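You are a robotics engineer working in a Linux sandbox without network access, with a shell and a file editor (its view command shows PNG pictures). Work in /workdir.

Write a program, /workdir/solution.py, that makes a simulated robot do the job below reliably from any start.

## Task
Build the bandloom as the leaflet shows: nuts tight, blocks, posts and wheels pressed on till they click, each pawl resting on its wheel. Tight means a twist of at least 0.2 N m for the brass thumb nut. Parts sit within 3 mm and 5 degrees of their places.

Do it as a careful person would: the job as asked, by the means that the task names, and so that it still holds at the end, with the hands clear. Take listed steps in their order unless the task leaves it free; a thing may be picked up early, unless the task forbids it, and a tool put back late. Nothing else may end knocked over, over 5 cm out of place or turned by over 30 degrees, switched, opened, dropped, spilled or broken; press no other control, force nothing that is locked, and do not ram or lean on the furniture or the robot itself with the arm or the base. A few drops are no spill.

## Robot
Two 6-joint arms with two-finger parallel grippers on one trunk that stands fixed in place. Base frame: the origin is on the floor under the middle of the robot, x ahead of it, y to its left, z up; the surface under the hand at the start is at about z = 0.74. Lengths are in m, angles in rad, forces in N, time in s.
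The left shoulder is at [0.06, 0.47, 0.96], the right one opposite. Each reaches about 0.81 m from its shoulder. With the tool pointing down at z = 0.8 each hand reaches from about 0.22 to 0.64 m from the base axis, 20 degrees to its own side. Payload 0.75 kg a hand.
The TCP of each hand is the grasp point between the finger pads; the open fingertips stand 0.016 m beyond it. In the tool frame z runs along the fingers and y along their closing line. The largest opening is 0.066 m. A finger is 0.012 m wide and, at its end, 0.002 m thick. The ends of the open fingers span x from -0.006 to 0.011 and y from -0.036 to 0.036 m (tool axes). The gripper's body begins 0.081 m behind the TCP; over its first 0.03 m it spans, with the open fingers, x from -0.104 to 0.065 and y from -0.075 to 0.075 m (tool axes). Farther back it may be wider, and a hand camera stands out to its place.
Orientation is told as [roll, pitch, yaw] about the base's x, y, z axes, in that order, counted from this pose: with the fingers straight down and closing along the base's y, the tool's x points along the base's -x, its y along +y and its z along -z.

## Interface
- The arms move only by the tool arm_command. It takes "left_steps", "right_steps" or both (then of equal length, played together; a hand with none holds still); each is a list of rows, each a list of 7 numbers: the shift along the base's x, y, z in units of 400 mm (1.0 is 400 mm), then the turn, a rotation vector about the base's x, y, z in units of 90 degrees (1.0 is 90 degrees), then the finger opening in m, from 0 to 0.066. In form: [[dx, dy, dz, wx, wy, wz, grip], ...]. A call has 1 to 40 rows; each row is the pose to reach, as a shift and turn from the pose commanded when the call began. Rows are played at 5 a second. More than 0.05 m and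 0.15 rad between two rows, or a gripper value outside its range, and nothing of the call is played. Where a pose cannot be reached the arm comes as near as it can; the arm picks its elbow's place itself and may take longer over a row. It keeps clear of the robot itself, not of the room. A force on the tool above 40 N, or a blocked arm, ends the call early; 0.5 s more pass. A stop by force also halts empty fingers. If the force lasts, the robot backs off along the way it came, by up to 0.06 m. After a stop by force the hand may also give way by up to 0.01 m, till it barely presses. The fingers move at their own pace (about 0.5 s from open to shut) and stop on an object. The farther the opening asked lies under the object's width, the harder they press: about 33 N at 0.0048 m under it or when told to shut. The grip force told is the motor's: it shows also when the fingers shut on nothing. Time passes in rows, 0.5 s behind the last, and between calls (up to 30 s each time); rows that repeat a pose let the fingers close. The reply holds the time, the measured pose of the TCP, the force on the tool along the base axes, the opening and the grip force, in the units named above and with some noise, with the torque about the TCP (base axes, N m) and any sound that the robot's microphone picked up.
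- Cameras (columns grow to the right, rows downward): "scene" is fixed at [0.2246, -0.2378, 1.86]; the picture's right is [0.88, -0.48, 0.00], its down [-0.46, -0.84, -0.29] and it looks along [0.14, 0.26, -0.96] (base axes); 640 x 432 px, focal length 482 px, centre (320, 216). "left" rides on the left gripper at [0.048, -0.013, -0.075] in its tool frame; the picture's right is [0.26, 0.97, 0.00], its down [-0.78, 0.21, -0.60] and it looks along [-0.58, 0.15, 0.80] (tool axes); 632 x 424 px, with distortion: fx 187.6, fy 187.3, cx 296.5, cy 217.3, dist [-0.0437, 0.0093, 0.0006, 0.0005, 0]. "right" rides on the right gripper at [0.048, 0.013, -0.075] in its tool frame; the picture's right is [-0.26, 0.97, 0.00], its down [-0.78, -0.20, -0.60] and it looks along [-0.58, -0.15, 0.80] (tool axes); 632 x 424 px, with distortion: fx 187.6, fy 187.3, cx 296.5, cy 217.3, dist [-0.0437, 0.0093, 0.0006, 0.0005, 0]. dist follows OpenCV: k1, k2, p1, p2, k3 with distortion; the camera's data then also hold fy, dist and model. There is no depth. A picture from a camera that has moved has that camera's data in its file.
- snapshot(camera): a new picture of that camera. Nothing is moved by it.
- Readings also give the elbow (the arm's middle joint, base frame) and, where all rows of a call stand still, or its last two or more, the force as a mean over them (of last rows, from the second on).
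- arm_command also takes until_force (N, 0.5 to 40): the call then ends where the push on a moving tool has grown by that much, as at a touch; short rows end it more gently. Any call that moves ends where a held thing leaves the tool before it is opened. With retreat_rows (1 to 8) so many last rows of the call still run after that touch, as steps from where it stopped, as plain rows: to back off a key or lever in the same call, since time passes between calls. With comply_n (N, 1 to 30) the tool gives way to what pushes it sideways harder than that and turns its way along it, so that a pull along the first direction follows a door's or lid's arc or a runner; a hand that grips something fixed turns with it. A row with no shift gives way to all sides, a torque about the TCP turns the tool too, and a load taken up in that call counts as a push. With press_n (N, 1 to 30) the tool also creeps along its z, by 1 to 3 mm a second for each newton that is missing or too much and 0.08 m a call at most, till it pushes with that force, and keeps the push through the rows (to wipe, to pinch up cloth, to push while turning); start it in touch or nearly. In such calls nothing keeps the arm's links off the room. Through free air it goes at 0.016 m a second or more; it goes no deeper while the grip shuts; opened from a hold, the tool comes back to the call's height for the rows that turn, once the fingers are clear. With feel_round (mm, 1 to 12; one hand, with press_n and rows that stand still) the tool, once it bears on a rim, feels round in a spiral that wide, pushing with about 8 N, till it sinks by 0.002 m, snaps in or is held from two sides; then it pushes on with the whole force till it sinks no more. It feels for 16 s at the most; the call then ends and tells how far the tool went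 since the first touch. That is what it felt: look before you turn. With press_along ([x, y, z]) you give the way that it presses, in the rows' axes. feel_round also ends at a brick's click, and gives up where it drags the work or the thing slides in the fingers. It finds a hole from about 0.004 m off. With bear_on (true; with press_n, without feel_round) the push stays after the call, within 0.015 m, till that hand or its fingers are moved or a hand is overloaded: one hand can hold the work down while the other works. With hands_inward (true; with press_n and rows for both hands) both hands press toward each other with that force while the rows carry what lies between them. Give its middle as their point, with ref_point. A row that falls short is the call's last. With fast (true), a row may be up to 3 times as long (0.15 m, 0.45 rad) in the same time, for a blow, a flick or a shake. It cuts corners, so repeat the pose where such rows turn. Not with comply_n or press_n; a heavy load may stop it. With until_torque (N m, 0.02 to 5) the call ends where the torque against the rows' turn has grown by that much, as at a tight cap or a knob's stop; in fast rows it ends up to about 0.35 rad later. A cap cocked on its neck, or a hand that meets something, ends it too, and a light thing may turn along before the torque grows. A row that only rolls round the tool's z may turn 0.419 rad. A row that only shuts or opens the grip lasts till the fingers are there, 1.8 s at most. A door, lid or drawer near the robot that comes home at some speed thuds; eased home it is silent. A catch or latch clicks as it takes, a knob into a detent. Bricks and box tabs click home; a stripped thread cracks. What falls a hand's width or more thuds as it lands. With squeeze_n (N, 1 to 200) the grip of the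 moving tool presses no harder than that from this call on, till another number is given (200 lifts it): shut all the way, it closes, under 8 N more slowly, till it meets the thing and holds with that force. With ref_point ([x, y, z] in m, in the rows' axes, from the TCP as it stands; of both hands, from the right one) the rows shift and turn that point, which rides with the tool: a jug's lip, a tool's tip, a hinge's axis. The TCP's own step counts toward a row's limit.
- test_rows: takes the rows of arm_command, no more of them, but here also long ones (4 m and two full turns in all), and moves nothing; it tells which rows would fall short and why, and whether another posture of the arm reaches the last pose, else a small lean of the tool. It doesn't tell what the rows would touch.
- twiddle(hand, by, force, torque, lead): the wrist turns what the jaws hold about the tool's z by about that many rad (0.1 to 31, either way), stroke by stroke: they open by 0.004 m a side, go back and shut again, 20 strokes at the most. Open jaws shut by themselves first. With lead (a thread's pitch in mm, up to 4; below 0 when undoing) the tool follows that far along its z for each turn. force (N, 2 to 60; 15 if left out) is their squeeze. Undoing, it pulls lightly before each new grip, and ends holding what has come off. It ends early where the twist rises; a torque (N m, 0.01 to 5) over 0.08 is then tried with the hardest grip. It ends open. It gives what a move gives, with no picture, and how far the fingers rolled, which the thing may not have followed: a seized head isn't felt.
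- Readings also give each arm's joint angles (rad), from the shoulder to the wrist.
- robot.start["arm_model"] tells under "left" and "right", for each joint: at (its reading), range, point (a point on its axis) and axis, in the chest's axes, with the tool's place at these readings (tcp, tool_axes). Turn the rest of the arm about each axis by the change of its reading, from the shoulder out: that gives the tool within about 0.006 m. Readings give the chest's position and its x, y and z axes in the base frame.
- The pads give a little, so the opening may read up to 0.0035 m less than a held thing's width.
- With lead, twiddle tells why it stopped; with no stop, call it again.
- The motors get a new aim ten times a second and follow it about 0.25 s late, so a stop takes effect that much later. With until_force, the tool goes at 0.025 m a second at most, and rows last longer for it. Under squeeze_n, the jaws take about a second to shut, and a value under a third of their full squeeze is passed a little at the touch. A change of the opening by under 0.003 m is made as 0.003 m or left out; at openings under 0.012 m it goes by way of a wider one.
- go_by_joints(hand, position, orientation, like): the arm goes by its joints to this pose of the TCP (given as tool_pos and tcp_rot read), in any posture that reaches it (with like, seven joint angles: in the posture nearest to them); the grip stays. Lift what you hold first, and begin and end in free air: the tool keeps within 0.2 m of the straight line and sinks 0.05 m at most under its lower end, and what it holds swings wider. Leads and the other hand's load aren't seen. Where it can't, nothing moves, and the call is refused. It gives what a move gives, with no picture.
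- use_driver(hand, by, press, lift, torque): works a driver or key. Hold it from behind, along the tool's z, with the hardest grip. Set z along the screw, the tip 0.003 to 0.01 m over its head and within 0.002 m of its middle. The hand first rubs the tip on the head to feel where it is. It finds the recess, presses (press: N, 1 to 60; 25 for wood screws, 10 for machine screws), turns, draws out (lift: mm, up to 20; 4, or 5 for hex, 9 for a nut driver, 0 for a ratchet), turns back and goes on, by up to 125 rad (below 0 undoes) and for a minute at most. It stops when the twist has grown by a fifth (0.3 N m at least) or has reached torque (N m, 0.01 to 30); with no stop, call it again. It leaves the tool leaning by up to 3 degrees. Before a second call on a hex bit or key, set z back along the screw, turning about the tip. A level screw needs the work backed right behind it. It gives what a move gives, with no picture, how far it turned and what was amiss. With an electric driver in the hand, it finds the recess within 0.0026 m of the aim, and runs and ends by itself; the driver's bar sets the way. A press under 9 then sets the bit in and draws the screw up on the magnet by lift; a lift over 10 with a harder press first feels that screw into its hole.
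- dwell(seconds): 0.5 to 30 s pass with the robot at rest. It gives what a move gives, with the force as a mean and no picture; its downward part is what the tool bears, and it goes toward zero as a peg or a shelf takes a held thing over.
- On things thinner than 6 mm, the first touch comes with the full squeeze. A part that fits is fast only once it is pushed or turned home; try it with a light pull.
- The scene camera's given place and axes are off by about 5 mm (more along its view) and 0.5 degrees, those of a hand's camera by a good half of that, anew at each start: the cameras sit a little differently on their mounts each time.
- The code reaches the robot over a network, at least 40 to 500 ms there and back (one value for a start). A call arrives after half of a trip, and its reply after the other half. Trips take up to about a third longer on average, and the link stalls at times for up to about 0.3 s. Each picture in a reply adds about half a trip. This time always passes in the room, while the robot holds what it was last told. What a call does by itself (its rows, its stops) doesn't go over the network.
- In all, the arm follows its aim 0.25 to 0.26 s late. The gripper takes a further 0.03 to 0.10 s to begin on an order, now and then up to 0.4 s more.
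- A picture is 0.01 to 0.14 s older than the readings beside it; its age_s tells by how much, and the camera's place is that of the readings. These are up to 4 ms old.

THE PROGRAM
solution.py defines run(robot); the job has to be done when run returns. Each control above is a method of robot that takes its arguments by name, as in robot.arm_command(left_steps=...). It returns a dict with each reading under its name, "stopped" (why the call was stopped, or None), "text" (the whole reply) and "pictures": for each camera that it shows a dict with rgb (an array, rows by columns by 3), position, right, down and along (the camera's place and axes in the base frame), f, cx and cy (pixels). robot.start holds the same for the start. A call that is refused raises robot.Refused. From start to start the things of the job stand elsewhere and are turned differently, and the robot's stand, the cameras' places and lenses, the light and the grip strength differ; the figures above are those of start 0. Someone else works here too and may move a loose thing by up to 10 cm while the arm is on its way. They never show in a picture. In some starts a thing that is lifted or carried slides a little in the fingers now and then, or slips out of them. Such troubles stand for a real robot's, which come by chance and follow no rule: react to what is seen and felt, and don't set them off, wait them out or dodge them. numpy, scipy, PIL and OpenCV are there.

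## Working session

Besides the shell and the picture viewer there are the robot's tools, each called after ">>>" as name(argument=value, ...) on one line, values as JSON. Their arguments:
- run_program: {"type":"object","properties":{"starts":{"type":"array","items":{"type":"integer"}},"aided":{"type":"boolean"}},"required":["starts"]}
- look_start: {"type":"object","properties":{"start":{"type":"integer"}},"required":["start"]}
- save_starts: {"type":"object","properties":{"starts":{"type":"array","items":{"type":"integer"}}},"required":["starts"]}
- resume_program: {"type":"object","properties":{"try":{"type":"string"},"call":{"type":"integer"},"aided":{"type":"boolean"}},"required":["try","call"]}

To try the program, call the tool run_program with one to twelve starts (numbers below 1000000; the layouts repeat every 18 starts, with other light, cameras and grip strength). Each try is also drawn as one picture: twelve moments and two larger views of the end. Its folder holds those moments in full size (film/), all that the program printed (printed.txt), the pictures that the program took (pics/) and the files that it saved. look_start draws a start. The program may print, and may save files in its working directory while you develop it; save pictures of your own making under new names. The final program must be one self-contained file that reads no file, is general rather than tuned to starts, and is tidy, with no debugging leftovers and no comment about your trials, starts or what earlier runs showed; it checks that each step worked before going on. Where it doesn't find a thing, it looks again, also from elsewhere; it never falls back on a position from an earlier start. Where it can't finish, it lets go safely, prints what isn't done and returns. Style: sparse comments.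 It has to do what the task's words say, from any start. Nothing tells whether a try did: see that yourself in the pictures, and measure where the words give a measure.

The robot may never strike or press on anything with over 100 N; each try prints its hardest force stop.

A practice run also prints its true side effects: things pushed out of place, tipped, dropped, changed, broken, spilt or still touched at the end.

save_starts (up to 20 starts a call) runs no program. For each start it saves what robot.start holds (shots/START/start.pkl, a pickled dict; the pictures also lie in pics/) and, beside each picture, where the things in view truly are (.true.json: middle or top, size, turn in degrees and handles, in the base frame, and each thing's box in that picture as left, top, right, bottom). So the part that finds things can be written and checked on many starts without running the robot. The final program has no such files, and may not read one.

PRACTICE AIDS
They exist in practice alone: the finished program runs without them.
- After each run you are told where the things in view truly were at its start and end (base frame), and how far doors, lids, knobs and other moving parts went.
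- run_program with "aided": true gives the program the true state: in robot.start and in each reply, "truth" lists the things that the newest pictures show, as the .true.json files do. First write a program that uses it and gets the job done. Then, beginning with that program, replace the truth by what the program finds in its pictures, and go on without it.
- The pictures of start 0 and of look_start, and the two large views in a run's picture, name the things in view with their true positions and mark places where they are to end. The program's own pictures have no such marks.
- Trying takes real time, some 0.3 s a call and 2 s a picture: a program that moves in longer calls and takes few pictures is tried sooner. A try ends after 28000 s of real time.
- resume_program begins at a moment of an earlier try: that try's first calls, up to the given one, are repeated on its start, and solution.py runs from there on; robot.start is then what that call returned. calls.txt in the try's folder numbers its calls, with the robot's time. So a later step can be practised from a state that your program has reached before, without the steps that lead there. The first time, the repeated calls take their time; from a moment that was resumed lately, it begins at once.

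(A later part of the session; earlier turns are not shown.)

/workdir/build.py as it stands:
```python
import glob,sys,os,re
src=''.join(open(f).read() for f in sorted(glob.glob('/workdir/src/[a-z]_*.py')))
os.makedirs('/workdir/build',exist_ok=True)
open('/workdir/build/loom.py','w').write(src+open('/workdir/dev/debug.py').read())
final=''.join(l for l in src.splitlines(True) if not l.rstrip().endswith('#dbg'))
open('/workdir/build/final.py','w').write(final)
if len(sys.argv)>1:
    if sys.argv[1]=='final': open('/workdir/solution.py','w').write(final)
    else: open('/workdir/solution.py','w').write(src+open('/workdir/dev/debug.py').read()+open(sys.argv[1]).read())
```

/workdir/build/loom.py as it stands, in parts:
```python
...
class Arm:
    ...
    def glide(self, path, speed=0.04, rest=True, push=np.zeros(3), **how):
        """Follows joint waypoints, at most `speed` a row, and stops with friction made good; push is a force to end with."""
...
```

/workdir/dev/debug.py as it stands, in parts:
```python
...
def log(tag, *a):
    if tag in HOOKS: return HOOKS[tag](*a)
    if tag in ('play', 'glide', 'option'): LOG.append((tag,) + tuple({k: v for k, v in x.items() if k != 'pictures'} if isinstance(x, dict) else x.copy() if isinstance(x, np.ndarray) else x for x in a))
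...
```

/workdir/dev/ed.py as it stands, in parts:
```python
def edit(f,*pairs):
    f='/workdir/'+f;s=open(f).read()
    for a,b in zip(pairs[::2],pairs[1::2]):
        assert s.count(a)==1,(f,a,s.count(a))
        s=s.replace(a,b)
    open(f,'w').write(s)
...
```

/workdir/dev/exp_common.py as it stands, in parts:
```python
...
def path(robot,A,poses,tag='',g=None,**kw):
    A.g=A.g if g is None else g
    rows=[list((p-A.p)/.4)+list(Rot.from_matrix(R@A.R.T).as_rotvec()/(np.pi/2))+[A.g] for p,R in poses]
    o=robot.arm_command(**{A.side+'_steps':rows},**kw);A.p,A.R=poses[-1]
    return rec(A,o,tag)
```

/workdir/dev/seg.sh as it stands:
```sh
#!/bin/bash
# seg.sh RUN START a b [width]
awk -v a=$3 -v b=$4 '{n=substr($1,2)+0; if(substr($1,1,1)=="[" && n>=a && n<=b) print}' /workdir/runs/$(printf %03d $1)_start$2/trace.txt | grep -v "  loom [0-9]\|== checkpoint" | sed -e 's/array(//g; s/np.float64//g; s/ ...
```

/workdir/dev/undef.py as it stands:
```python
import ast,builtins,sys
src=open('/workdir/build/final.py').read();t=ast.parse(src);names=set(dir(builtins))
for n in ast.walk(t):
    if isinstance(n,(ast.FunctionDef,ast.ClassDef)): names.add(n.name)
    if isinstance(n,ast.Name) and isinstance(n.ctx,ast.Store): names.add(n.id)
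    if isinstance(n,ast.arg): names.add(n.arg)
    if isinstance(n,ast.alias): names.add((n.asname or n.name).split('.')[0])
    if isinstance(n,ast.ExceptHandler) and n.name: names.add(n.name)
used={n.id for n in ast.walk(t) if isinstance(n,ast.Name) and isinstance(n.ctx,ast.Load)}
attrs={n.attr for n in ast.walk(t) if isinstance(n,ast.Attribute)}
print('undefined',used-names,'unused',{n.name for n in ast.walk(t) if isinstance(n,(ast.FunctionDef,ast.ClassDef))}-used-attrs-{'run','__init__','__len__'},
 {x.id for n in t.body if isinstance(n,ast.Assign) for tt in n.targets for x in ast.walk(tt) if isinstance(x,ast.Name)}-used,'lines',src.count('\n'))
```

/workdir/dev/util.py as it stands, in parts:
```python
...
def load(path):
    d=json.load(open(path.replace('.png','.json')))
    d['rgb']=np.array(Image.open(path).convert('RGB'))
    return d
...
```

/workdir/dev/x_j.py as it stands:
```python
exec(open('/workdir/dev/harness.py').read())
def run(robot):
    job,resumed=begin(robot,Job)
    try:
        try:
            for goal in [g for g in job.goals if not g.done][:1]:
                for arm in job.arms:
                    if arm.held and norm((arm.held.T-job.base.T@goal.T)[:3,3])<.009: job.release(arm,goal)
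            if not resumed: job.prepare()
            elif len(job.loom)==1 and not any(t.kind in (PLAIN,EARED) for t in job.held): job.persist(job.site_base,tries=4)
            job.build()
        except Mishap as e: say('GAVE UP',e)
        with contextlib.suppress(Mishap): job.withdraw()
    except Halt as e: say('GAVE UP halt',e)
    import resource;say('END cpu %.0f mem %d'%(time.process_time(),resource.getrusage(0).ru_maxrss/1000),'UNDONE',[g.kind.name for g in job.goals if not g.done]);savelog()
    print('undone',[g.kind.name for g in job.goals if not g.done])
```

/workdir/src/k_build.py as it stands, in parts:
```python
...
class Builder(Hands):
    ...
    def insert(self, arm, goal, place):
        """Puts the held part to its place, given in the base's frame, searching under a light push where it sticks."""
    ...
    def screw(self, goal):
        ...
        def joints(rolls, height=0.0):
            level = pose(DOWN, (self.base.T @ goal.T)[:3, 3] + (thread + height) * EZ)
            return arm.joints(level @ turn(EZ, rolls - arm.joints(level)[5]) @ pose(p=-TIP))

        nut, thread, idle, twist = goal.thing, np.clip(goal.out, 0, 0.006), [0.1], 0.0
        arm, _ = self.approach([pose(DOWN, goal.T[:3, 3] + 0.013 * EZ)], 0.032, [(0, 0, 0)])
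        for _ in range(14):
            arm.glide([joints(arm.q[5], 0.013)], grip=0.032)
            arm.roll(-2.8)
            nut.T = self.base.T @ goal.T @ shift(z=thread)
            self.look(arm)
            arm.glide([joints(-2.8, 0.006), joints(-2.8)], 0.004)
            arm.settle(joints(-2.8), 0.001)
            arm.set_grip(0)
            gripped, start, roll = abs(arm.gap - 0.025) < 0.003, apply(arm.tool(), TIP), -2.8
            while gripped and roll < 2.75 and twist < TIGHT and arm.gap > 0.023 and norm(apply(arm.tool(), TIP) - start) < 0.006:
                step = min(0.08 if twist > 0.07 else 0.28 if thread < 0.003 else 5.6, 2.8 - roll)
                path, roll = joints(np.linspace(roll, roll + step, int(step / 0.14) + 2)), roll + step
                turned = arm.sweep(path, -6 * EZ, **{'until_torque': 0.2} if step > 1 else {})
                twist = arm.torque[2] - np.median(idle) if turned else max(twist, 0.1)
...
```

```bash
cd /workdir; cat src/d_arm.py; grep -n "NUT" src/b_parts.py
```

```text
# ---------------------------------------------------------------- arms

LOW = np.array([-2.2, -1.7, 0.55, -2.3, 0.25, -3.0])
HIGH = np.array([2.2, 1.21, 2.8, 2.3, 2.1, 3.0])
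SOFTNESS = np.array([2.7, 2.65, 2.75, 7.0, 7.5, 20.0]) * 1e-3
DOWN = np.diag([-1.0, 1.0, -1.0])
ELBOW, FORE, HAND = np.array([0.06, 0, 0.3]), 0.3, 0.2

# What is calibrated: joint offsets, the arm's foot, the camera's mount, and flex under weight.
SPREAD = np.array([25, 12, 8, 50, 28, 45, 3, 3, 3, 6, 8, 4, 0.6, 0.6, 0.6, 1.5, 2, 1.5, 0, 1, 2.5, 2, 2, 0]) * 1e-3 + 1e-7


def links(q):
    """Poses of the upper arm, the forearm, the wrist and the tool, seen from the shoulder."""
    upper = turn(EZ, q[..., 0]) @ turn(EY, q[..., 1])
    fore = upper @ pose(p=ELBOW) @ turn(EY, q[..., 2])
    wrist = fore @ shift(z=FORE) @ turn(EZ, q[..., 3])
    return upper, fore, wrist, wrist @ turn(EY, q[..., 4]) @ turn(EZ, q[..., 5]) @ shift(z=HAND)


def jacobian(q):
    upper, fore, wrist, tool = (T[..., :3, :] for T in links(q))
    axes = np.stack([upper[..., 1] * 0 + EZ, upper[..., 1], fore[..., 1], fore[..., 2], wrist[..., 1], tool[..., 2]], -2)
    points = np.stack([T[..., 3] for T in (upper, upper, fore, wrist, wrist, wrist)], -2)
    return np.swapaxes(np.concatenate([np.cross(axes, tool[..., None, :, 3] - points), axes], -1), -1, -2)


def weight_torques(q, load=0.0):
    a, b = q[..., 1], q[..., 1] + q[..., 2]
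    c4, s4, c5, s5 = np.cos(q[..., 3]), np.sin(q[..., 3]), np.cos(q[..., 4]), np.sin(q[..., 4])
    hand = 0.7 + 2 * load
    elbow = (3.7 + 3 * load) * np.sin(b) + hand * (np.sin(b) * c5 + np.cos(b) * s5 * c4)
    shoulder = elbow + (21.2 + 10 * load) * (0.06 * np.cos(a) + 0.3 * np.sin(a))
    return np.stack([0 * a, shoulder, elbow, -hand * np.sin(b) * s5 * s4, hand * (np.sin(b) * c5 * c4 + np.cos(b) * s5), 0 * a], -1)


def joints_for(T):
    """The joint angles for tool poses seen from the shoulder; out of reach, the elbow is straight."""
    w = T[..., :3, 3] - HAND * T[..., :3, 2]
    upper, lean = norm(ELBOW), np.arctan2(ELBOW[0], ELBOW[2])
    bend = np.arccos(np.clip(((w * w).sum(-1) - upper ** 2 - FORE ** 2) / (2 * upper * FORE), -1, 1))
    q1 = np.arctan2(w[..., 1], w[..., 0])
    q2 = np.arctan2(np.hypot(w[..., 0], w[..., 1]), w[..., 2]) - np.arctan2(FORE * np.sin(bend), upper + FORE * np.cos(bend)) - lean
    c1, s1, c, s = (f(a)[..., None] for a in (q1, q2 + bend + lean) for f in (np.cos, np.sin))
    out = c1 * T[..., 0, :3] + s1 * T[..., 1, :3]
    x, y, z = c * out - s * T[..., 2, :3], c1 * T[..., 1, :3] - s1 * T[..., 0, :3], s * out + c * T[..., 2, :3]
    return np.stack([q1, q2, bend + lean, np.arctan2(y[..., 2], x[..., 2]), np.arccos(np.clip(z[..., 2], -1, 1)),
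                     np.arctan2(z[..., 1], -z[..., 0])], -1)


def slack(q):
    """How far the joints are from their nearest limit."""
    return np.minimum(q - LOW, HIGH - q).min(-1)


class Arm:
    """One arm. q holds its joint readings, aim the joint angles that it is told to keep."""

    def __init__(self, robot, side, heard):
        self.robot, self.side, self.sign, self.heard = robot, side, 1 if side == 'left' else -1, heard
        self.senses = np.array([-self.sign, 1, 1, -self.sign, 1, -self.sign])
        model = robot.start['arm_model'][side]
        self.shoulder = np.array(robot.start['chest position']) + model['point'][1]
        self.errors, self.usual = np.zeros((2, len(SPREAD)))
        self.grip, self.bias = WIDEST, np.eye(4)
        self.held, self.hold, self.width, self.load = None, None, 0.0, 0.0
        self.edges, self.adrift, self.unsure, self.watching = np.zeros((2, 6)), 0.0, True, False
        self.read(robot.start)
        self.lens = View(robot.start['pictures'][side])
        self.mount = inv(links(self.q)[3]) @ moved(self.lens.T, -self.shoulder)
        self.aim = self.q + self.lead(self.q, 0)

    def read(self, reply):
        key = self.side + '_'
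        q = np.delete(reply[key + 'joint angles'], 2) * self.senses
        told = pose(Rotation.from_euler('xyz', reply[key + 'tcp_rot']).as_matrix() @ DOWN, reply[key + 'tool_pos'] - self.shoulder)
        weights = np.r_[[8.0] * 3, [1.0] * 3]
        A, b = np.r_[jacobian(q) * weights[:, None], np.eye(6)], np.r_[diff(told, links(q)[3]) * weights, np.zeros(6)]
        self.q = q + np.linalg.lstsq(A, b, rcond=None)[0]
        self.gap, self.squeeze = reply[key + 'finger_gap'], reply[key + 'grasp_force']
        self.force, self.torque = np.array(reply[key + 'contact_force']), np.array(reply[key + 'ft_torque'])
        self.stopped = reply['stopped'] or ('out of reach' if 'hand out of reach' in reply['text'] else None)
        self.heard += re.findall('snap|click|pop|thud', ' '.join(re.findall('heard:(.*)', reply['text'])))

    def foot(self, errors):
        return self.bias @ pose(expm(errors[9:12]), self.shoulder + errors[6:9])

    def frames(self, q, errors=None):
        e = self.errors if errors is None else errors
        return [self.foot(e) @ T for T in links(q + e[:6] + e[18:] * weight_torques(q, self.load))]

    def tool(self, q=None):
        return self.frames(self.q if q is None else q)[3]

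    def solids(self, q=None):
        upper, fore, _, tool = self.frames(self.q if q is None else q)
        held = [(self.held.shape, tool @ self.hold)] if self.held else []
        return held + hand_solids(tool, self.gap) + [(FOREARM, fore), (UPPER_ARM, upper)]

    def eye(self, errors=None):
        """The camera's pose in the tool's frame."""
        return nudged(self.mount, (self.errors if errors is None else errors)[12:18])

    def camera(self, q, errors=None):
        return self.frames(q, errors)[3] @ self.eye(errors)

    def joints(self, T):
        q = joints_for(inv(self.foot(self.errors)) @ T) - self.errors[:6]
        return q - self.errors[18:] * weight_torques(q, self.load)

    def lead(self, q, way):
        """How far the aim has to lie from q against weight, and against friction when the joints move that way."""
        torque = weight_torques(q, self.load)
        friction = (np.array([5.2, 2.0, 7.3, 2.6, 1.4, 3.8]) + np.array([0, 1.35, 0, 0, 0, 0]) * abs(torque)) * 1e-3
        return -SOFTNESS * torque + way * friction + (self.edges[0] * (1 - way) + self.edges[1] * (1 + way)) / 2

    def pushing(self, q, force):
        """The aim with which the tool pushes so hard at q."""
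        give = SOFTNESS * (jacobian(q)[:3].T @ force)
        return q + self.lead(q, np.clip(give / 0.003, -1, 1)) + give

    def play(self, aims, grip=None, widest_turn=0.142, **how):
        """Sends the arm along the aims, one row each."""
        self.grip = self.grip if grip is None else float(np.clip(grip, 0, WIDEST))
        T = links(np.array([self.aim, *aims]))[3]
        steps = np.linalg.norm(diff(T[1:], T[:-1]).reshape(-1, 2, 3), axis=2) / (0.047, widest_turn)
        aims = np.concatenate([np.linspace(a, b, int(n) + 2)[1:] for a, b, n in zip([self.aim, *aims], aims, steps.max(1))])
        for i in range(0, len(aims), 40):
            part = aims[i:i + 40]
            rows = diff(links(part)[3], links(self.aim)[3]) / np.r_[[0.4] * 3, [PI / 2] * 3]
            reply = self.robot.arm_command(**{self.side + '_steps': np.c_[rows, np.full(len(rows), self.grip)].tolist()}, **how)
            self.read(reply)
            self.aim = part[-1]
            log('play', self.side, self.aim, self.q, reply)  #dbg
            if self.stopped:
                self.aim, self.adrift = self.q + self.lead(self.q, 0), 1.0
                return False
        return True

    def go_by_joints(self, q):
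        """Also makes the aim known again after the robot has changed it by itself."""
        aim = q + self.lead(q, 0)
        T = links(aim)[3]
        try:
            self.read(self.robot.go_by_joints(
                hand=self.side, position=(T[:3, 3] + self.shoulder).tolist(), like=np.insert(aim * self.senses, 2, 0).tolist(),
                orientation=Rotation.from_matrix(T[:3, :3] @ DOWN).as_euler('xyz').tolist()))
        except self.robot.Refused:
            return self.glide([q])
        self.aim, self.adrift = aim, 0.0
        return True

    def glide(self, path, speed=0.04, rest=True, push=np.zeros(3), **how):
        """Follows joint waypoints, at most `speed` a row, and stops with friction made good; push is a force to end with."""
        q, aims, way = self.q, [], np.zeros(6)
        for goal, speed in zip(path, np.broadcast_to(speed, len(path))):
            probe = links(q + np.linspace(0, 1, 9)[:, None] * (goal - q))[3]
            step = diff(probe[1:], probe[:-1]) * 8
            n = max(np.linalg.norm(step[:, :3], axis=1).max() / speed, np.linalg.norm(step[:, 3:], axis=1).max() / min(0.12, 8 * speed))
            way = np.clip((goal - q) / 0.0006, -1, 1)
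            qs = q + np.linspace(0, 1, int(n) + 2)[1:, None] * (goal - q)
            aims += list(qs + self.lead(qs, way))
            aims.append(aims[-1])
            q = goal
        if push.any():
            aims += list(np.linspace(aims[-1], self.pushing(q, push), int(norm(push) / 4) + 2)[1:])
        aims += [aims[-1]] * (1 + push.any())
        if rest:
            aims += list(np.linspace(aims[-1], q + self.lead(q, 0), int(norm(push) / 15) + 2)[1:])
        self.way = way
        log('glide', self.side, self.q, q, way, aims[-1], push, self.load)  #dbg
        return self.play(aims, **how)

    def settle(self, goal, tolerance=0.0008, tries=3):
        """Creeps to joint angles in free air, learning the joints' friction on the way."""
        for _ in range(tries):
            miss = diff(links(goal)[3], links(self.q)[3])
            if norm(miss[:3]) < tolerance and norm(miss[3:]) < 12 * tolerance:
                return True
            self.glide([goal], 0.004)
            self.learn(goal)
        return False

    def learn(self, goal):
        short = np.clip(goal - self.q, -0.01, 0.01)
        self.aim, self.adrift = self.aim - 0.7 * self.adrift * short, 0.5 * self.adrift
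        self.edges = np.clip(self.edges + 0.2 * short * np.clip([0.2 - self.way, 0.2 + self.way], 0.2, 1) * abs(self.way), -0.006, 0.006)

    def steer(self, miss):
        """Shifts all later aims against a miss of the tool, as far as it exceeds the usual scatter."""
        step = unit(miss) * np.clip(0.7 * (norm(miss) - 0.0007), 0, 0.002)
        self.aim = self.aim + np.linalg.solve(jacobian(self.q), np.r_[step, 0, 0, 0])
        self.adrift = max(self.adrift, min(1.0, 300 * norm(step)))

    def roll(self, to):
        """Turns the last joint alone."""
        rolls = np.linspace(self.aim[5], to, int(abs(to - self.aim[5]) / 0.38) + 2)
        return self.play([np.r_[self.aim[:5], x] for x in np.r_[rolls[1:], to]], widest_turn=0.41)

    def sweep(self, path, force, **how):
        """Follows close joint waypoints, one a row, with a steady push."""
        way = np.clip(np.gradient(path, axis=0) / 0.0002, -1, 1)
        aims = path + self.lead(path, way) + SOFTNESS * (force @ jacobian(path)[:, :3])
        return self.play([*aims[1:], aims[-1]], **how)

    def set_grip(self, gap, **how):
        return self.play([self.aim] * 3, gap, **how)

    def snapshot(self):
        view = View(self.robot.snapshot(camera=self.side)['pictures'][self.side])
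        view.arm, view.gap = self, self.gap
        view.q = self.q = joints_for(moved(view.T, -self.shoulder) @ inv(self.mount))
        return self.locate(view)

    def shows(self, T, P):
        """Which points the camera shows past the open hand from each of the tool's poses, and the rays to them."""
        lens = copy.copy(self.lens)
        lens.T = self.eye()
        lens.cover(hand_solids(np.eye(4), WIDEST)[1:])
        X = apply(np.float32(inv(T @ lens.T)), np.float32(P))
        uv = lens.lens(X)
        inside = ((uv > 12) & (uv < lens.size - 12)).all(-1) & (X[..., 2] > 0.4 * np.linalg.norm(X, axis=2))
        return inside & ~lens.covered.ravel()[lens.cells(uv)], np.float32(P) - np.float32(T @ lens.T)[:, None, :3, 3]

    def locate(self, view):
        view.T, view.covered = self.camera(view.q), np.zeros_like(view.covered)
        view.cover([(RAIL, self.tool(view.q))] + hand_solids(self.tool(view.q), view.gap)[1:])
        return view
139:NUT = Kind('nut', bored([(7.4, -7), (7.4, -1.3), (12.7, -1.3), (12.7, 7)], 7), 2, ROUND, [EZ, -EZ, EX], 2, mass=0.04, centre=(0, 0, 1),
149:KINDS = [BASE, PLAIN, EARED, HEDDLE, BEAM, BRACE, POST, WHEEL, BOBBIN, BLOCK, NUT, PAWL]
162:         BLOCK: (2, 0.4, 0.92), PAWL: (2, 0.4, 0.92), NUT: (2, -0.4, 0.85), BOBBIN: (2, -0.4, 0.72), WHEEL: (3, 0.15, 0.63)}
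```

```bash
cd /workdir/dev; cat debug.py | head -30; python - <<'E'
import pickle,numpy as np
for s in (67,73,74,76,65):
    L=pickle.load(open('/workdir/runs/050_start%d/log.pkl'%s,'rb'))
    P=[l for l in L if l[0]=='play']
    out=[]
    for i,l in enumerate(P):
        r=l[-1];side=l[1]
        if abs(l[3][5]+2.8)<0.06 and r[side+'_grasp_force']>10: out.append('%.0f:%.1f/%.0f F%s'%(r['clock'],1e3*r[side+'_finger_gap'],r[side+'_grasp_force'],np.round(r[side+'_contact_force'],0).astype(int).tolist()))
    print(s,' '.join(out))
E
```

```text
import pickle, time, os, sys
np.set_printoptions(precision=4, suppress=True, linewidth=200)
LOG, HOOKS = [], {}
def log(tag, *a):
    if tag in HOOKS: return HOOKS[tag](*a)
    if tag in ('play', 'glide', 'option'): LOG.append((tag,) + tuple({k: v for k, v in x.items() if k != 'pictures'} if isinstance(x, dict) else x.copy() if isinstance(x, np.ndarray) else x for x in a))
def savelog():
    pickle.dump(LOG, open('log.pkl', 'wb'))
67 668:0.0/26 F[0, -1, 4] 669:0.0/26 F[2, -1, 3] 732:25.5/33 F[-1, 1, 0] 758:24.1/33 F[0, 0, -1] 783:24.4/33 F[0, -1, 0] 813:24.1/33 F[3, -2, 0] 860:24.1/33 F[-4, 3, 0] 909:24.4/33 F[0, 1, 0] 955:24.1/33 F[0, -1, 0] 1185:24.9/32 F[0, 0, -1] 1214:24.1/33 F[1, 0, 0] 1241:24.1/33 F[0, 1, 0] 1270:24.1/34 F[0, -1, 0] 1296:24.1/33 F[0, 0, 0] 1342:24.1/33 F[0, 0, -1] 1387:24.1/33 F[-1, 1, 0] 2451:15.7/33 F[-1, -1, 0] 2454:15.7/32 F[0, 0, -1] 2963:15.4/33 F[-1, 0, 0]
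73 746:0.0/26 F[3, -2, 7] 748:0.0/26 F[4, -4, 3] 833:25.8/33 F[2, -1, 1] 861:25.3/33 F[1, -2, 1] 890:24.1/33 F[0, 0, 0] 919:24.2/33 F[2, -2, 0] 947:24.6/33 F[3, -1, 0] 988:24.6/32 F[-2, 1, 0] 1031:24.1/33 F[-3, 2, 1] 1193:0.0/25 F[-2, 0, 10] 1194:0.0/24 F[1, -2, 5] 1261:25.3/33 F[-1, 0, 0] 1284:24.4/33 F[-2, 0, 1] 1312:24.4/33 F[1, -1, 1] 1340:24.2/33 F[-1, 2, 0] 1370:24.2/34 F[-3, 2, 0] 1414:24.2/33 F[0, 0, 0] 1458:24.6/33 F[0, 0, 0] 2734:15.8/33 F[-2, 0, -1] 2736:15.8/32 F[-1, 0, -2]
74 780:0.0/24 F[1, 0, 4] 782:0.0/24 F[2, -2, 1] 853:25.2/30 F[-4, 2, 1] 879:24.1/30 F[2, 0, 0] 908:24.5/30 F[1, -1, 0] 937:25.8/30 F[0, 0, 0] 962:25.8/30 F[-4, 3, 0] 1011:25.5/30 F[2, 0, 1] 1059:24.8/30 F[1, 0, 0] 1240:25.8/30 F[-1, 1, -1] 1265:24.1/30 F[1, -1, 0] 1296:0.0/21 F[-3, 2, 7] 1298:0.0/21 F[-1, 0, 3] 1363:25.5/30 F[0, -1, 0] 1391:25.8/30 F[0, -1, 0] 1419:25.8/30 F[-1, 0, 0] 1467:25.8/30 F[1, 0, 1] 1516:24.8/30 F[1, -1, 0]
76 916:0.0/25 F[1, -1, 6] 918:0.0/26 F[4, -3, 3] 986:25.8/33 F[2, -2, 2] 1017:25.8/33 F[2, -3, 1] 1046:24.1/33 F[-1, 0, 0] 1077:24.1/33 F[-2, 2, 0] 1105:24.1/32 F[2, -1, -1] 1154:24.1/33 F[0, 0, 0] 1199:24.1/33 F[4, -3, 0] 1319:25.8/33 F[2, -2, 1] 1352:25.8/33 F[1, -1, 0] 1382:25.5/33 F[2, 0, 1] 1430:24.1/33 F[0, 1, 0] 1479:24.1/33 F[0, 0, 0] 1528:24.1/33 F[0, 2, 0] 1572:24.1/33 F[1, -1, 0]
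65 745:24.2/33 F[-1, 1, 0] 768:24.2/33 F[0, -1, 1] 790:24.2/33 F[0, 0, 1] 815:24.2/33 F[0, 1, 0] 841:23.9/33 F[0, 0, 0] 887:24.2/33 F[2, -1, 2] 932:24.2/33 F[3, -3, 1] 1058:24.2/32 F[-2, 1, 1] 1085:24.2/33 F[2, -3, 1] 1114:24.2/33 F[0, 0, -1] 1139:24.2/33 F[3, -4, 0] 1167:24.2/33 F[-3, 2, 1] 1209:24.2/33 F[2, -1, 0] 1254:24.2/32 F[0, -1, 2] 2076:30.4/32 F[4, -3, -1]
```

```bash
cd /workdir; python - <<'E'
import sys; sys.path.insert(0,'dev')
from ed import *
edit('src/k_build.py',"arm.glide([joints(-2.8, 0.006), joints(-2.8)], 0.004)","arm.glide([joints(-2.8, height) for height in (0.012, 0.007, 0.0)], 0.004)")
E
dev/seg.sh 50 89 1255 1345 130 | grep -v orient; echo; dev/seg.sh 50 89 1346 1470 130 | grep -v "orient\|hold "
```

```text
[1256] hold 0.3 -0.6 0.9 8.6 -13.7 18.8 fit 0.60
[1256] plan pawl 0.9 ['L7']
[1258] hold -0.0 -0.2 -0.4 -11.6 -3.0 12.0 fit 0.57
[1258] watch 0 2.0 False
[1260] hold 0.4 -0.2 -0.7 -7.8 -0.8 4.8 fit 0.59
[1263] hover 0.2 -18.7 0.0 -1.2 -0.1 1.4
[1264] tap -1.0 -15.3 -0.6 -1.9 -0.7 4.4 [ 3.2 0. -1.6]
[1265] tap -1.3 -13.3 -0.3 -3.5 1.0 8.8 [ 1.7 0. -1.7]
[1266] tap -1.7 -12.2 -0.0 -2.4 2.5 9.4 [ 3.5 1. -0.9]
[1268] hold -0.3 -0.1 0.5 13.6 -0.5 -1.3 fit 0.57
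[1268] spiral 0.7 -9.8 -0.8 -17.4 10.9 11.7 [ 7.3 1.2 -3.9]
[1269] tap -1.4 -8.5 -0.4 -6.5 6.0 12.3 [ 3.3 1. -2.6]
[1271] hold 0.0 -0.2 -0.1 13.1 -3.0 -5.3 fit 0.57
[1271] spiral 0.6 -6.0 -1.4 -15.6 1.8 14.4 [-5.7 0.6 1.1]
[1272] tap -1.7 -4.7 -0.5 -4.4 1.8 14.7 [ 7.7 1.2 -1.3]
[1274] hold 0.1 0.0 0.1 4.8 5.4 -3.2 fit 0.57
[1278] hover -0.4 -8.7 -0.5 -1.1 1.0 5.8
[1279] tap -0.6 -4.3 -0.5 -0.3 3.5 6.8 [ 3.4 0.2 -2.7]
[1280] tap -0.4 -2.7 -0.5 -1.5 -3.9 7.2 [ 5.8 1.1 -2.6]
[1281] hold 0.3 -0.1 0.0 14.0 4.5 -6.3 fit 0.55
[1281] in 0.2 -2.1 -0.7 -8.1 -4.0 19.3
[1293] sight 4 0.31
[1293] placed -0.5 -0.1 1.5 27.7 -91.9 -18.9 pawl
[1293] MISHAP the pawl is not in its place
[1294] loom fit 0.74 0.74 0.1 -2.0 0.0 0.0 0.1 -6.0
[1294] lost pawl [0.5385 0.3274 0.843 ]
[1305] near 0.00 -0.10 1 -17 2 -185 78 75
[1305] refind pawl 0.02 [([0.5079, 0.3545, 0.7563]), (0.67), (0.14))]
[1305] plan pawl 4.7 ['R17', 'L12']
[1307] seen 0.7 -0.2 0.1 -40.2 -16.1 8.4 fit 0.77
[1309] seen 0.1 -0.4 -0.1 -61.6 -22.4 11.6 fit 0.75
[1312] close right pawl miss -0.6 0.3 0.3 -0.1 -2.0 -0.6 gap 16.0 17.2 32.9
[1314] hold -0.5 -0.5 -0.9 -24.4 -12.7 16.0 fit 0.67
[1314] plan pawl 4.1 ['R16', 'L12']
[1316] hold -0.1 -0.1 0.6 -16.4 -5.8 -1.4 fit 0.66
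[1318] across fit 0.59
[1324] close left pawl miss -0.3 0.0 -0.1 -0.0 2.0 -4.6 gap 10.8 12.0 32.9
[1328] hold 0.5 0.3 -0.8 5.8 14.4 -13.5 fit 0.60
[1328] plan pawl 2.0 ['L11']
[1330] hold 0.6 -0.2 -2.7 5.3 -27.3 -12.7 fit 0.61
[1330] watch 5 8.9 ('-173 -210 87', 'lean 1.09')
[1335] hold 1.2 0.0 -1.4 -21.0 14.5 9.9 fit 0.62 0.60 0.53
[1339] hover 1.0 -18.2 0.7 -1.1 -0.7 -0.1
[1340] tap -2.3 -15.8 -0.5 -3.1 0.2 4.4 [ 3.9 -0.3 -0.6]
[1341] tap -1.7 -13.2 0.9 0.9 7.5 8.3 [2.9 0.9 0.2]
[1342] tap -1.7 -10.7 1.0 1.8 5.7 9.0 [ 2.5 0.1 -1.2]
[1343] tap -1.4 -8.2 0.5 1.1 7.5 7.6 [ 1.1 0.4 -2.3]
[1344] tap -1.4 -6.1 1.1 0.7 9.3 7.5 [ 2.4 0.8 -2.2]
[1345] tap -1.5 -4.5 0.7 2.4 8.9 7.1 [ 3. 0.6 -0.5]

[1348] spiral 0.5 -1.4 0.1 14.9 14.1 19.2 [ 5.5 -0.8 -3.1]
[1349] tap -1.7 -1.2 0.5 2.8 15.1 8.3 [ 5.3 -0.2 -1.5]
[1351] in 0.3 -0.8 0.5 8.3 19.9 3.3
[1364] sight 4 0.70
[1364] placed 0.2 -1.5 -0.5 -0.7 124.6 -3.9 pawl
[1364] approach left 0.03 [0. 0. 0.] -93 -111 75
[1374] pinch 25.4 33.1 0.8 0.9 0.4 1.6 -0.2 -1.3
[1385] sight 4 0.61
[1385] placed -0.0 1.2 -1.1 -10.1 116.7 -8.9 pawl
[1385] approach left 0.19 [ 0.2121 -0.2121 0. ] -134 -119 72
[1405] sight 4 0.62
[1405] placed 0.1 1.2 -0.6 -16.4 53.6 4.1 pawl
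[1406] loom fit 0.74 0.75 -1.5 -0.6 0.0 -0.0 0.1 -4.2
[1406] plan pawl 12.0 []
[1406] MISHAP no way to move the pawl
[1407] loom fit 0.74 0.75 -0.1 -0.1 0.0 -0.1 0.1 -0.5
[1407] lost pawl [0.5079 0.3545 0.7563]
[1417] near 0.66 0.66 -1 -0 3 -38 -42 -11
[1417] refind pawl 0.02 [([0.5071, 0.3542, 0.7583]), (0.66), 1.0)]
[1417] plan pawl 12.0 []
[1417] aside [0.4694 0.468 0. ] 50 1000 46 44 43 45 50 48 37 33 32 38 [0.77 0.77 0.77 0.78 0.78 0.77 0.77 0.77 0.85 0.89 0.9 0.84]
[1417] plan pawl 6.0 []
[1417] MISHAP the pawl cannot be got at
[1418] loom fit 0.74 0.75 -0.1 0.0 0.0 -0.0 0.1 -0.5
[1418] plan pawl 12.0 []
[1418] aside [0.4694 0.468 0. ] 50 1000 46 44 43 45 50 48 37 33 32 38 [0.77 0.77 0.77 0.78 0.78 0.77 0.77 0.77 0.85 0.89 0.9 0.84]
[1418] plan pawl 7.0 []
[1418] MISHAP the pawl cannot be got at
[1419] loom fit 0.75 0.75 0.1 -0.0 0.0 -0.1 0.1 0.5
[1419] plan pawl 12.0 []
[1419] aside [0.4241 0.4975 0. ] 10 27 24 35 11 33 10 10 30 35 31 7 [10.64 1. 1.02 0.91 1.58 0.93 10.64 10.68 0.96 0.92 0.95 10.95
[1419] plan heddle 5.6 ['L7', 'R7', 'L16']
[1421] seen 0.5 0.0 -0.0 30.3 -15.3 -1.3 fit 0.64
[1423] seen 0.9 0.7 -0.0 17.5 13.1 4.1 fit 0.54
[1427] close left heddle miss 0.5 -0.7 0.1 3.5 -0.5 -2.0 gap 7.0 7.2 32.6
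[1429] plan heddle 5.4 ['L7', 'R7', 'L16']
[1433] across fit 0.55
[1439] close right heddle miss -0.8 -0.0 -0.2 -0.4 -2.2 -5.0 gap 7.0 7.2 33.1
[1443] plan heddle 3.1 ['R7', 'L16']
[1447] across fit 0.25
[1453] close left heddle miss -2.1 -0.6 -2.4 -3.0 -6.6 -0.2 gap 0.0 15.9 25.4
[1455] MISHAP the fingers missed the heddle
[1456] aside [0.4242 0.4825 0. ] 17 38 26 33 9 14 37 41 29 6 34 19 [ 1.37 1.16 1.27 1.21 11.03 1.5 1.16 1.13 1.24 2.4 1.2 1.34]
[1456] plan heddle 2.5 ['R7', 'L16']
[1460] across fit 0.30
[1466] close left heddle miss -2.7 -0.7 -0.7 2.5 -0.4 -2.7 gap 15.0 15.9 32.8
[1470] plan heddle 0.0 ['L15']
```

```bash
cd /workdir; dev/seg.sh 50 74 1465 1510 130 | grep -v orient; echo; dev/seg.sh 50 67 1405 1510 130 | grep -v "orient\|hold "
```

```text
[1465] hold -1.2 -0.8 -1.2 13.6 -30.4 5.0 fit 0.64 0.62 0.62
[1465] in -1.2 -0.4 2.1 -12.9 -18.1 2.3
[1466] press 8 1.2 0.4 -0.9 [0.1 0.4 8.8]
[1467] press 12 0.8 0.4 -1.1 [-4.4 -7.3 11.6]
[1468] >> arm_command heard: snap
[1468] press 16 0.8 0.3 -2.0 [ 2.6 1.5 14.9]
[1475] loom fit 0.77 0.77 0.9 -0.8 0.0 0.0 0.1 7.5
[1475] plan bobbin 2.5 ['R27', 'L32']
[1477] seen -0.3 0.2 0.0 17.2 2.6 0.5 fit 0.67
[1479] seen -0.1 -0.0 -0.2 3.4 1.1 -1.6 fit 0.66
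[1480] MISHAP the right arm stopped: something is in its way
[1483] loom fit 0.77 0.77 0.1 0.8 0.0 0.1 0.1 -0.3
[1483] lost bobbin [ 0.5618 -0.2876 0.7764]
[1493] near 0.62 0.62 0 0 -1 -8 -6 120
[1493] refind bobbin 0.02 [([ 0.5621, -0.2874, 0.776 ]), (0.62), (0.05)), ([ 0.5621, -0.2875, 0.7759]), (0.62), 1.0)]
[1493] plan bobbin 2.8 ['R27', 'L32']
[1495] seen -0.1 0.1 0.0 -6.8 9.2 1.3 fit 0.61
[1497] seen -0.4 0.5 -0.0 9.5 22.9 0.3 fit 0.54
[1503] close right bobbin miss -0.0 -0.1 -0.1 2.1 -0.1 1.5 gap 26.9 27.4 29.8
[1505] hold -1.1 0.1 0.6 11.3 12.4 6.5 fit 0.70
[1505] plan bobbin 2.6 ['R27', 'L32']
[1507] hold 0.0 0.0 0.1 -0.1 -2.3 -0.1 fit 0.71
[1509] across fit 0.73

[1406] spiral -0.2 2.0 22.9 -170.8 -56.0 -2.3 [ 0.3 -0.1 2.8]
[1407] tap 1.4 -0.2 22.0 10.6 -3.5 -3.5 [0.6 0. 2.4]
[1410] spiral -0.9 -1.3 15.7 26.1 -5.0 -3.1 [-2.2 0.4 0.8]
[1411] tap -0.9 -0.8 9.2 -0.1 -4.2 -0.3 [-0.1 0.5 0.9]
[1412] tap 0.1 0.0 5.7 7.1 -1.3 -1.1 [-2.6 3. 1.7]
[1413] tap -0.2 1.5 4.1 9.3 -8.8 5.1 [ 1.5 -1.1 1.6]
[1415] in -0.4 0.6 4.7 -14.6 -9.5 2.4
[1422] hover 0.1 -0.6 6.5 -1.1 0.4 0.3
[1423] tap -0.0 1.2 5.6 8.8 -5.6 4.8 [-1.3 2.1 3.3]
[1426] spiral -0.6 0.7 5.3 -32.3 -13.8 1.8 [-5.8 5.6 5.5]
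[1427] tap -1.1 3.9 5.5 16.0 -1.5 5.7 [ 1.9 -1.2 5.7]
[1434] hover 1.3 -0.6 25.9 0.8 -1.2 -2.7
[1435] tap -0.2 -1.0 17.2 -0.3 1.5 0.9 [ 1. -0.7 -0.7]
[1436] tap 0.8 -0.1 10.1 1.8 -4.3 2.0 [ 2.3 -1.3 -1. ]
[1437] tap 0.4 0.9 8.9 9.3 -8.6 1.6 [-2.3 2. 2.1]
[1444] hover -1.4 -0.1 10.1 -4.0 -1.7 4.8
[1445] tap -1.4 1.0 9.8 9.8 -2.1 6.3 [-1.1 0.7 3.8]
[1448] spiral -1.3 -0.2 9.1 -94.5 -26.2 5.3 [-1.7 3. 4.5]
[1449] tap -1.8 4.4 12.2 20.3 -5.3 10.5 [0.7 0.3 6.7]
[1456] hover -0.2 -1.5 25.6 -2.8 -1.3 4.6
[1457] tap -0.7 0.8 19.9 4.3 -1.5 2.9 [ 3. -3.4 -1.8]
[1458] tap -0.7 0.6 15.5 7.3 -1.8 1.1 [ 2.7 -1.5 0.7]
[1459] tap -0.7 1.8 15.2 14.5 -3.4 4.4 [-1.4 1.8 3.8]
[1466] hover 0.1 0.0 17.9 1.9 0.2 0.3
[1467] tap 0.7 1.2 17.5 10.1 -2.7 3.6 [-1.8 1.6 5.4]
[1470] spiral 0.2 0.2 18.3 -3.4 -23.8 1.2 [-1.9 1.5 5.2]
[1471] tap -0.2 1.4 18.8 13.7 -5.5 5.8 [-1.2 1.1 3.4]
[1474] spiral 0.1 -0.0 19.4 11.4 -12.1 6.8 [-5.9 4.5 6.9]
[1475] tap 0.1 0.8 18.8 10.6 -8.7 6.0 [-1.3 0.3 2.9]
[1476] MISHAP the bobbin does not go in
[1479] loom fit 0.71 0.50 2.1 0.4 -0.0 0.0 0.1 1.7
[1479] plan bobbin 4.2 ['L30', 'R30', 'L32']
[1483] across fit 0.76
[1488] close right bobbin miss 0.2 0.0 0.7 2.2 0.8 2.1 gap 28.3 30.5 33.3
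[1493] plan bobbin 2.2 ['R28', 'L32']
[1497] across fit 0.76
[1503] close left bobbin miss 0.0 0.7 -0.5 -0.1 -0.5 12.3 gap 29.7 32.0 33.1
[1507] plan bobbin 0.2 ['L30']
[1509] watch 104 13.9 ('-50 -254 -4', 'lean 1.03')
```

```bash
cd /workdir; python build.py dev/x_j.py; cd dev; python undef.py; (timeout 280 python dry.py 17 7 > /tmp/d1.txt 2>&1 &) ; timeout 280 python dry.py 8 2 > /tmp/d2.txt 2>&1; sleep 20; tail -n 6 /tmp/d1.txt /tmp/d2.txt | cut -c1-400
```

```text
undefined set() unused set() set() lines 2774
==> /tmp/d1.txt <==
17 67s 853 6888 219 base [0.471 0.204] 175 str 0.7 site 3 closes 31 oor 0 ['no way to move the post', 'no way to move the post']
7 65s 882 7235 230 base [0.484 0.201] -109 str 0.5 site 3 closes 35 oor 0 []

==> /tmp/d2.txt <==
8 61s 868 7055 224 base [0.482 0.211] -95 str 0.7 site 3 closes 33 oor 0 ['no way to move the block']
2 72s 925 7844 248 base [0.497 0.172] -97 str 4.1 site 6 closes 39 oor 0 []
```

```bash
cd /workdir; grep -n -B3 -A6 "no way" /tmp/dry17.txt | cut -c1-150 | head -40; grep -n -B2 -A4 "no way" /tmp/dry8.txt | cut -c1-150; grep -h "MISHAP" runs/0{45,46,47,50}_start*/trace.txt | sed 's/^\[[0-9]*\] //' | sort | uniq -c | sort -rn | head -40
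```

```text
305-[0]   pinch 26.8 0.0 -0.0 0.0 0.0 0.0 0.0 0.0
306-[0]   approach left 0.00 [0. 0. 0.] 0 61 119
307-[0] plan post 12.0 []
308:[0] MISHAP no way to move the post
309-[0] plan post 12.0 []
310-[0] aside [ 0.5048 -0.2952  0.    ] 24 24 33 42 28 18 18 18 28 43 33 24 [1.09 1.09 1.   0.88 1.05 1.15 1.15 1.15 1.05 0.89 0.99 1.08]
311-[0] plan post 6.0 []
312-[0] shove post 200 3.44 48 -34 0 tilt 0.60 29 -26 -5 -84 -363 -744
313:[0] MISHAP no way to move the post
314-[0] plan post 5.4 ['R31', 'L16']
315-[0]   seen 0.0 0.0 0.0 0.0 0.0 0.0 fit 1.00
316-[0]   seen 0.0 0.0 0.0 0.0 0.0 0.0 fit 1.00
317-[0]   close right post miss 0.0 0.0 0.0 -0.0 0.0 0.0 gap 30.7 30.7 0.1
318-[0] plan post 2.8 ['R31', 'L16']
319-[0]   close left post miss 0.0 0.0 -0.0 -0.0 0.0 0.0 gap 15.8 15.8 0.0
183-[0]   approach left 0.00 [0. 0. 0.] -115 -103 95
184-[0] plan block 12.0 []
185:[0] MISHAP no way to move the block
186-[0] plan block 5.9 ['R12', 'L13']
187-[0]   seen 0.0 0.0 0.0 0.0 0.0 0.0 fit 1.00
188-[0]   seen 0.0 0.0 0.0 0.0 0.0 0.0 fit 1.00
189-[0]   close right block miss -0.0 -0.0 -0.0 0.0 -0.0 0.0 gap 11.8 11.8 0.1
     20 MISHAP the fingers missed the block
     17 MISHAP the post cannot be got at
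     16 MISHAP no wheel is to be found
     16 MISHAP no eared side is to be found
     14 MISHAP the nut does not come tight
     11 MISHAP the post is not where it was
     10 MISHAP no way to move the post
      9 MISHAP no pawl is to be found
      8 MISHAP no way for the left arm
      7 MISHAP the pawl cannot be got at
      7 MISHAP the fingers missed the pawl
      7 MISHAP no way to move the pawl
      7 MISHAP no block is to be found
      6 MISHAP the right arm stopped: something is in its way
      6 MISHAP the brace cannot be got at
      6 MISHAP the block is not where it was
      4 MISHAP the nut is not where it was
      4 MISHAP the heddle is not where it was
      4 MISHAP the heddle is not in its place
      4 MISHAP the fingers missed the post
      3 MISHAP the pawl slipped out
      3 MISHAP the nut slipped out
      3 MISHAP the fingers missed the wheel
      2 MISHAP the wheel slipped out
      2 MISHAP the post slipped out
      2 MISHAP the pawl is not where it was
      2 MISHAP the nut is not in its place
      2 MISHAP the nut does not come to lie right in the hand
      2 MISHAP the fingers missed the brace
      2 MISHAP the block slipped out
      2 MISHAP no way to move the brace
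      1 MISHAP the pawl is not in its place
      1 MISHAP the pawl fell off
      1 MISHAP the left arm stopped: stopped in row 8 (left hand): the force on the tool passed its limit at 45 N (the readings are from after the stop); the commanded pose is now the measured one
      1 MISHAP the left arm stopped: stopped in row 12 (left hand): the force on the tool passed its limit at 40 N (the readings are from after the stop); the commanded pose is now the measured one
      1 MISHAP the fingers missed the nut
      1 MISHAP the fingers missed the heddle
      1 MISHAP the eared side is not where it was
      1 MISHAP the eared side does not go in
      1 MISHAP the brace slipped out
```

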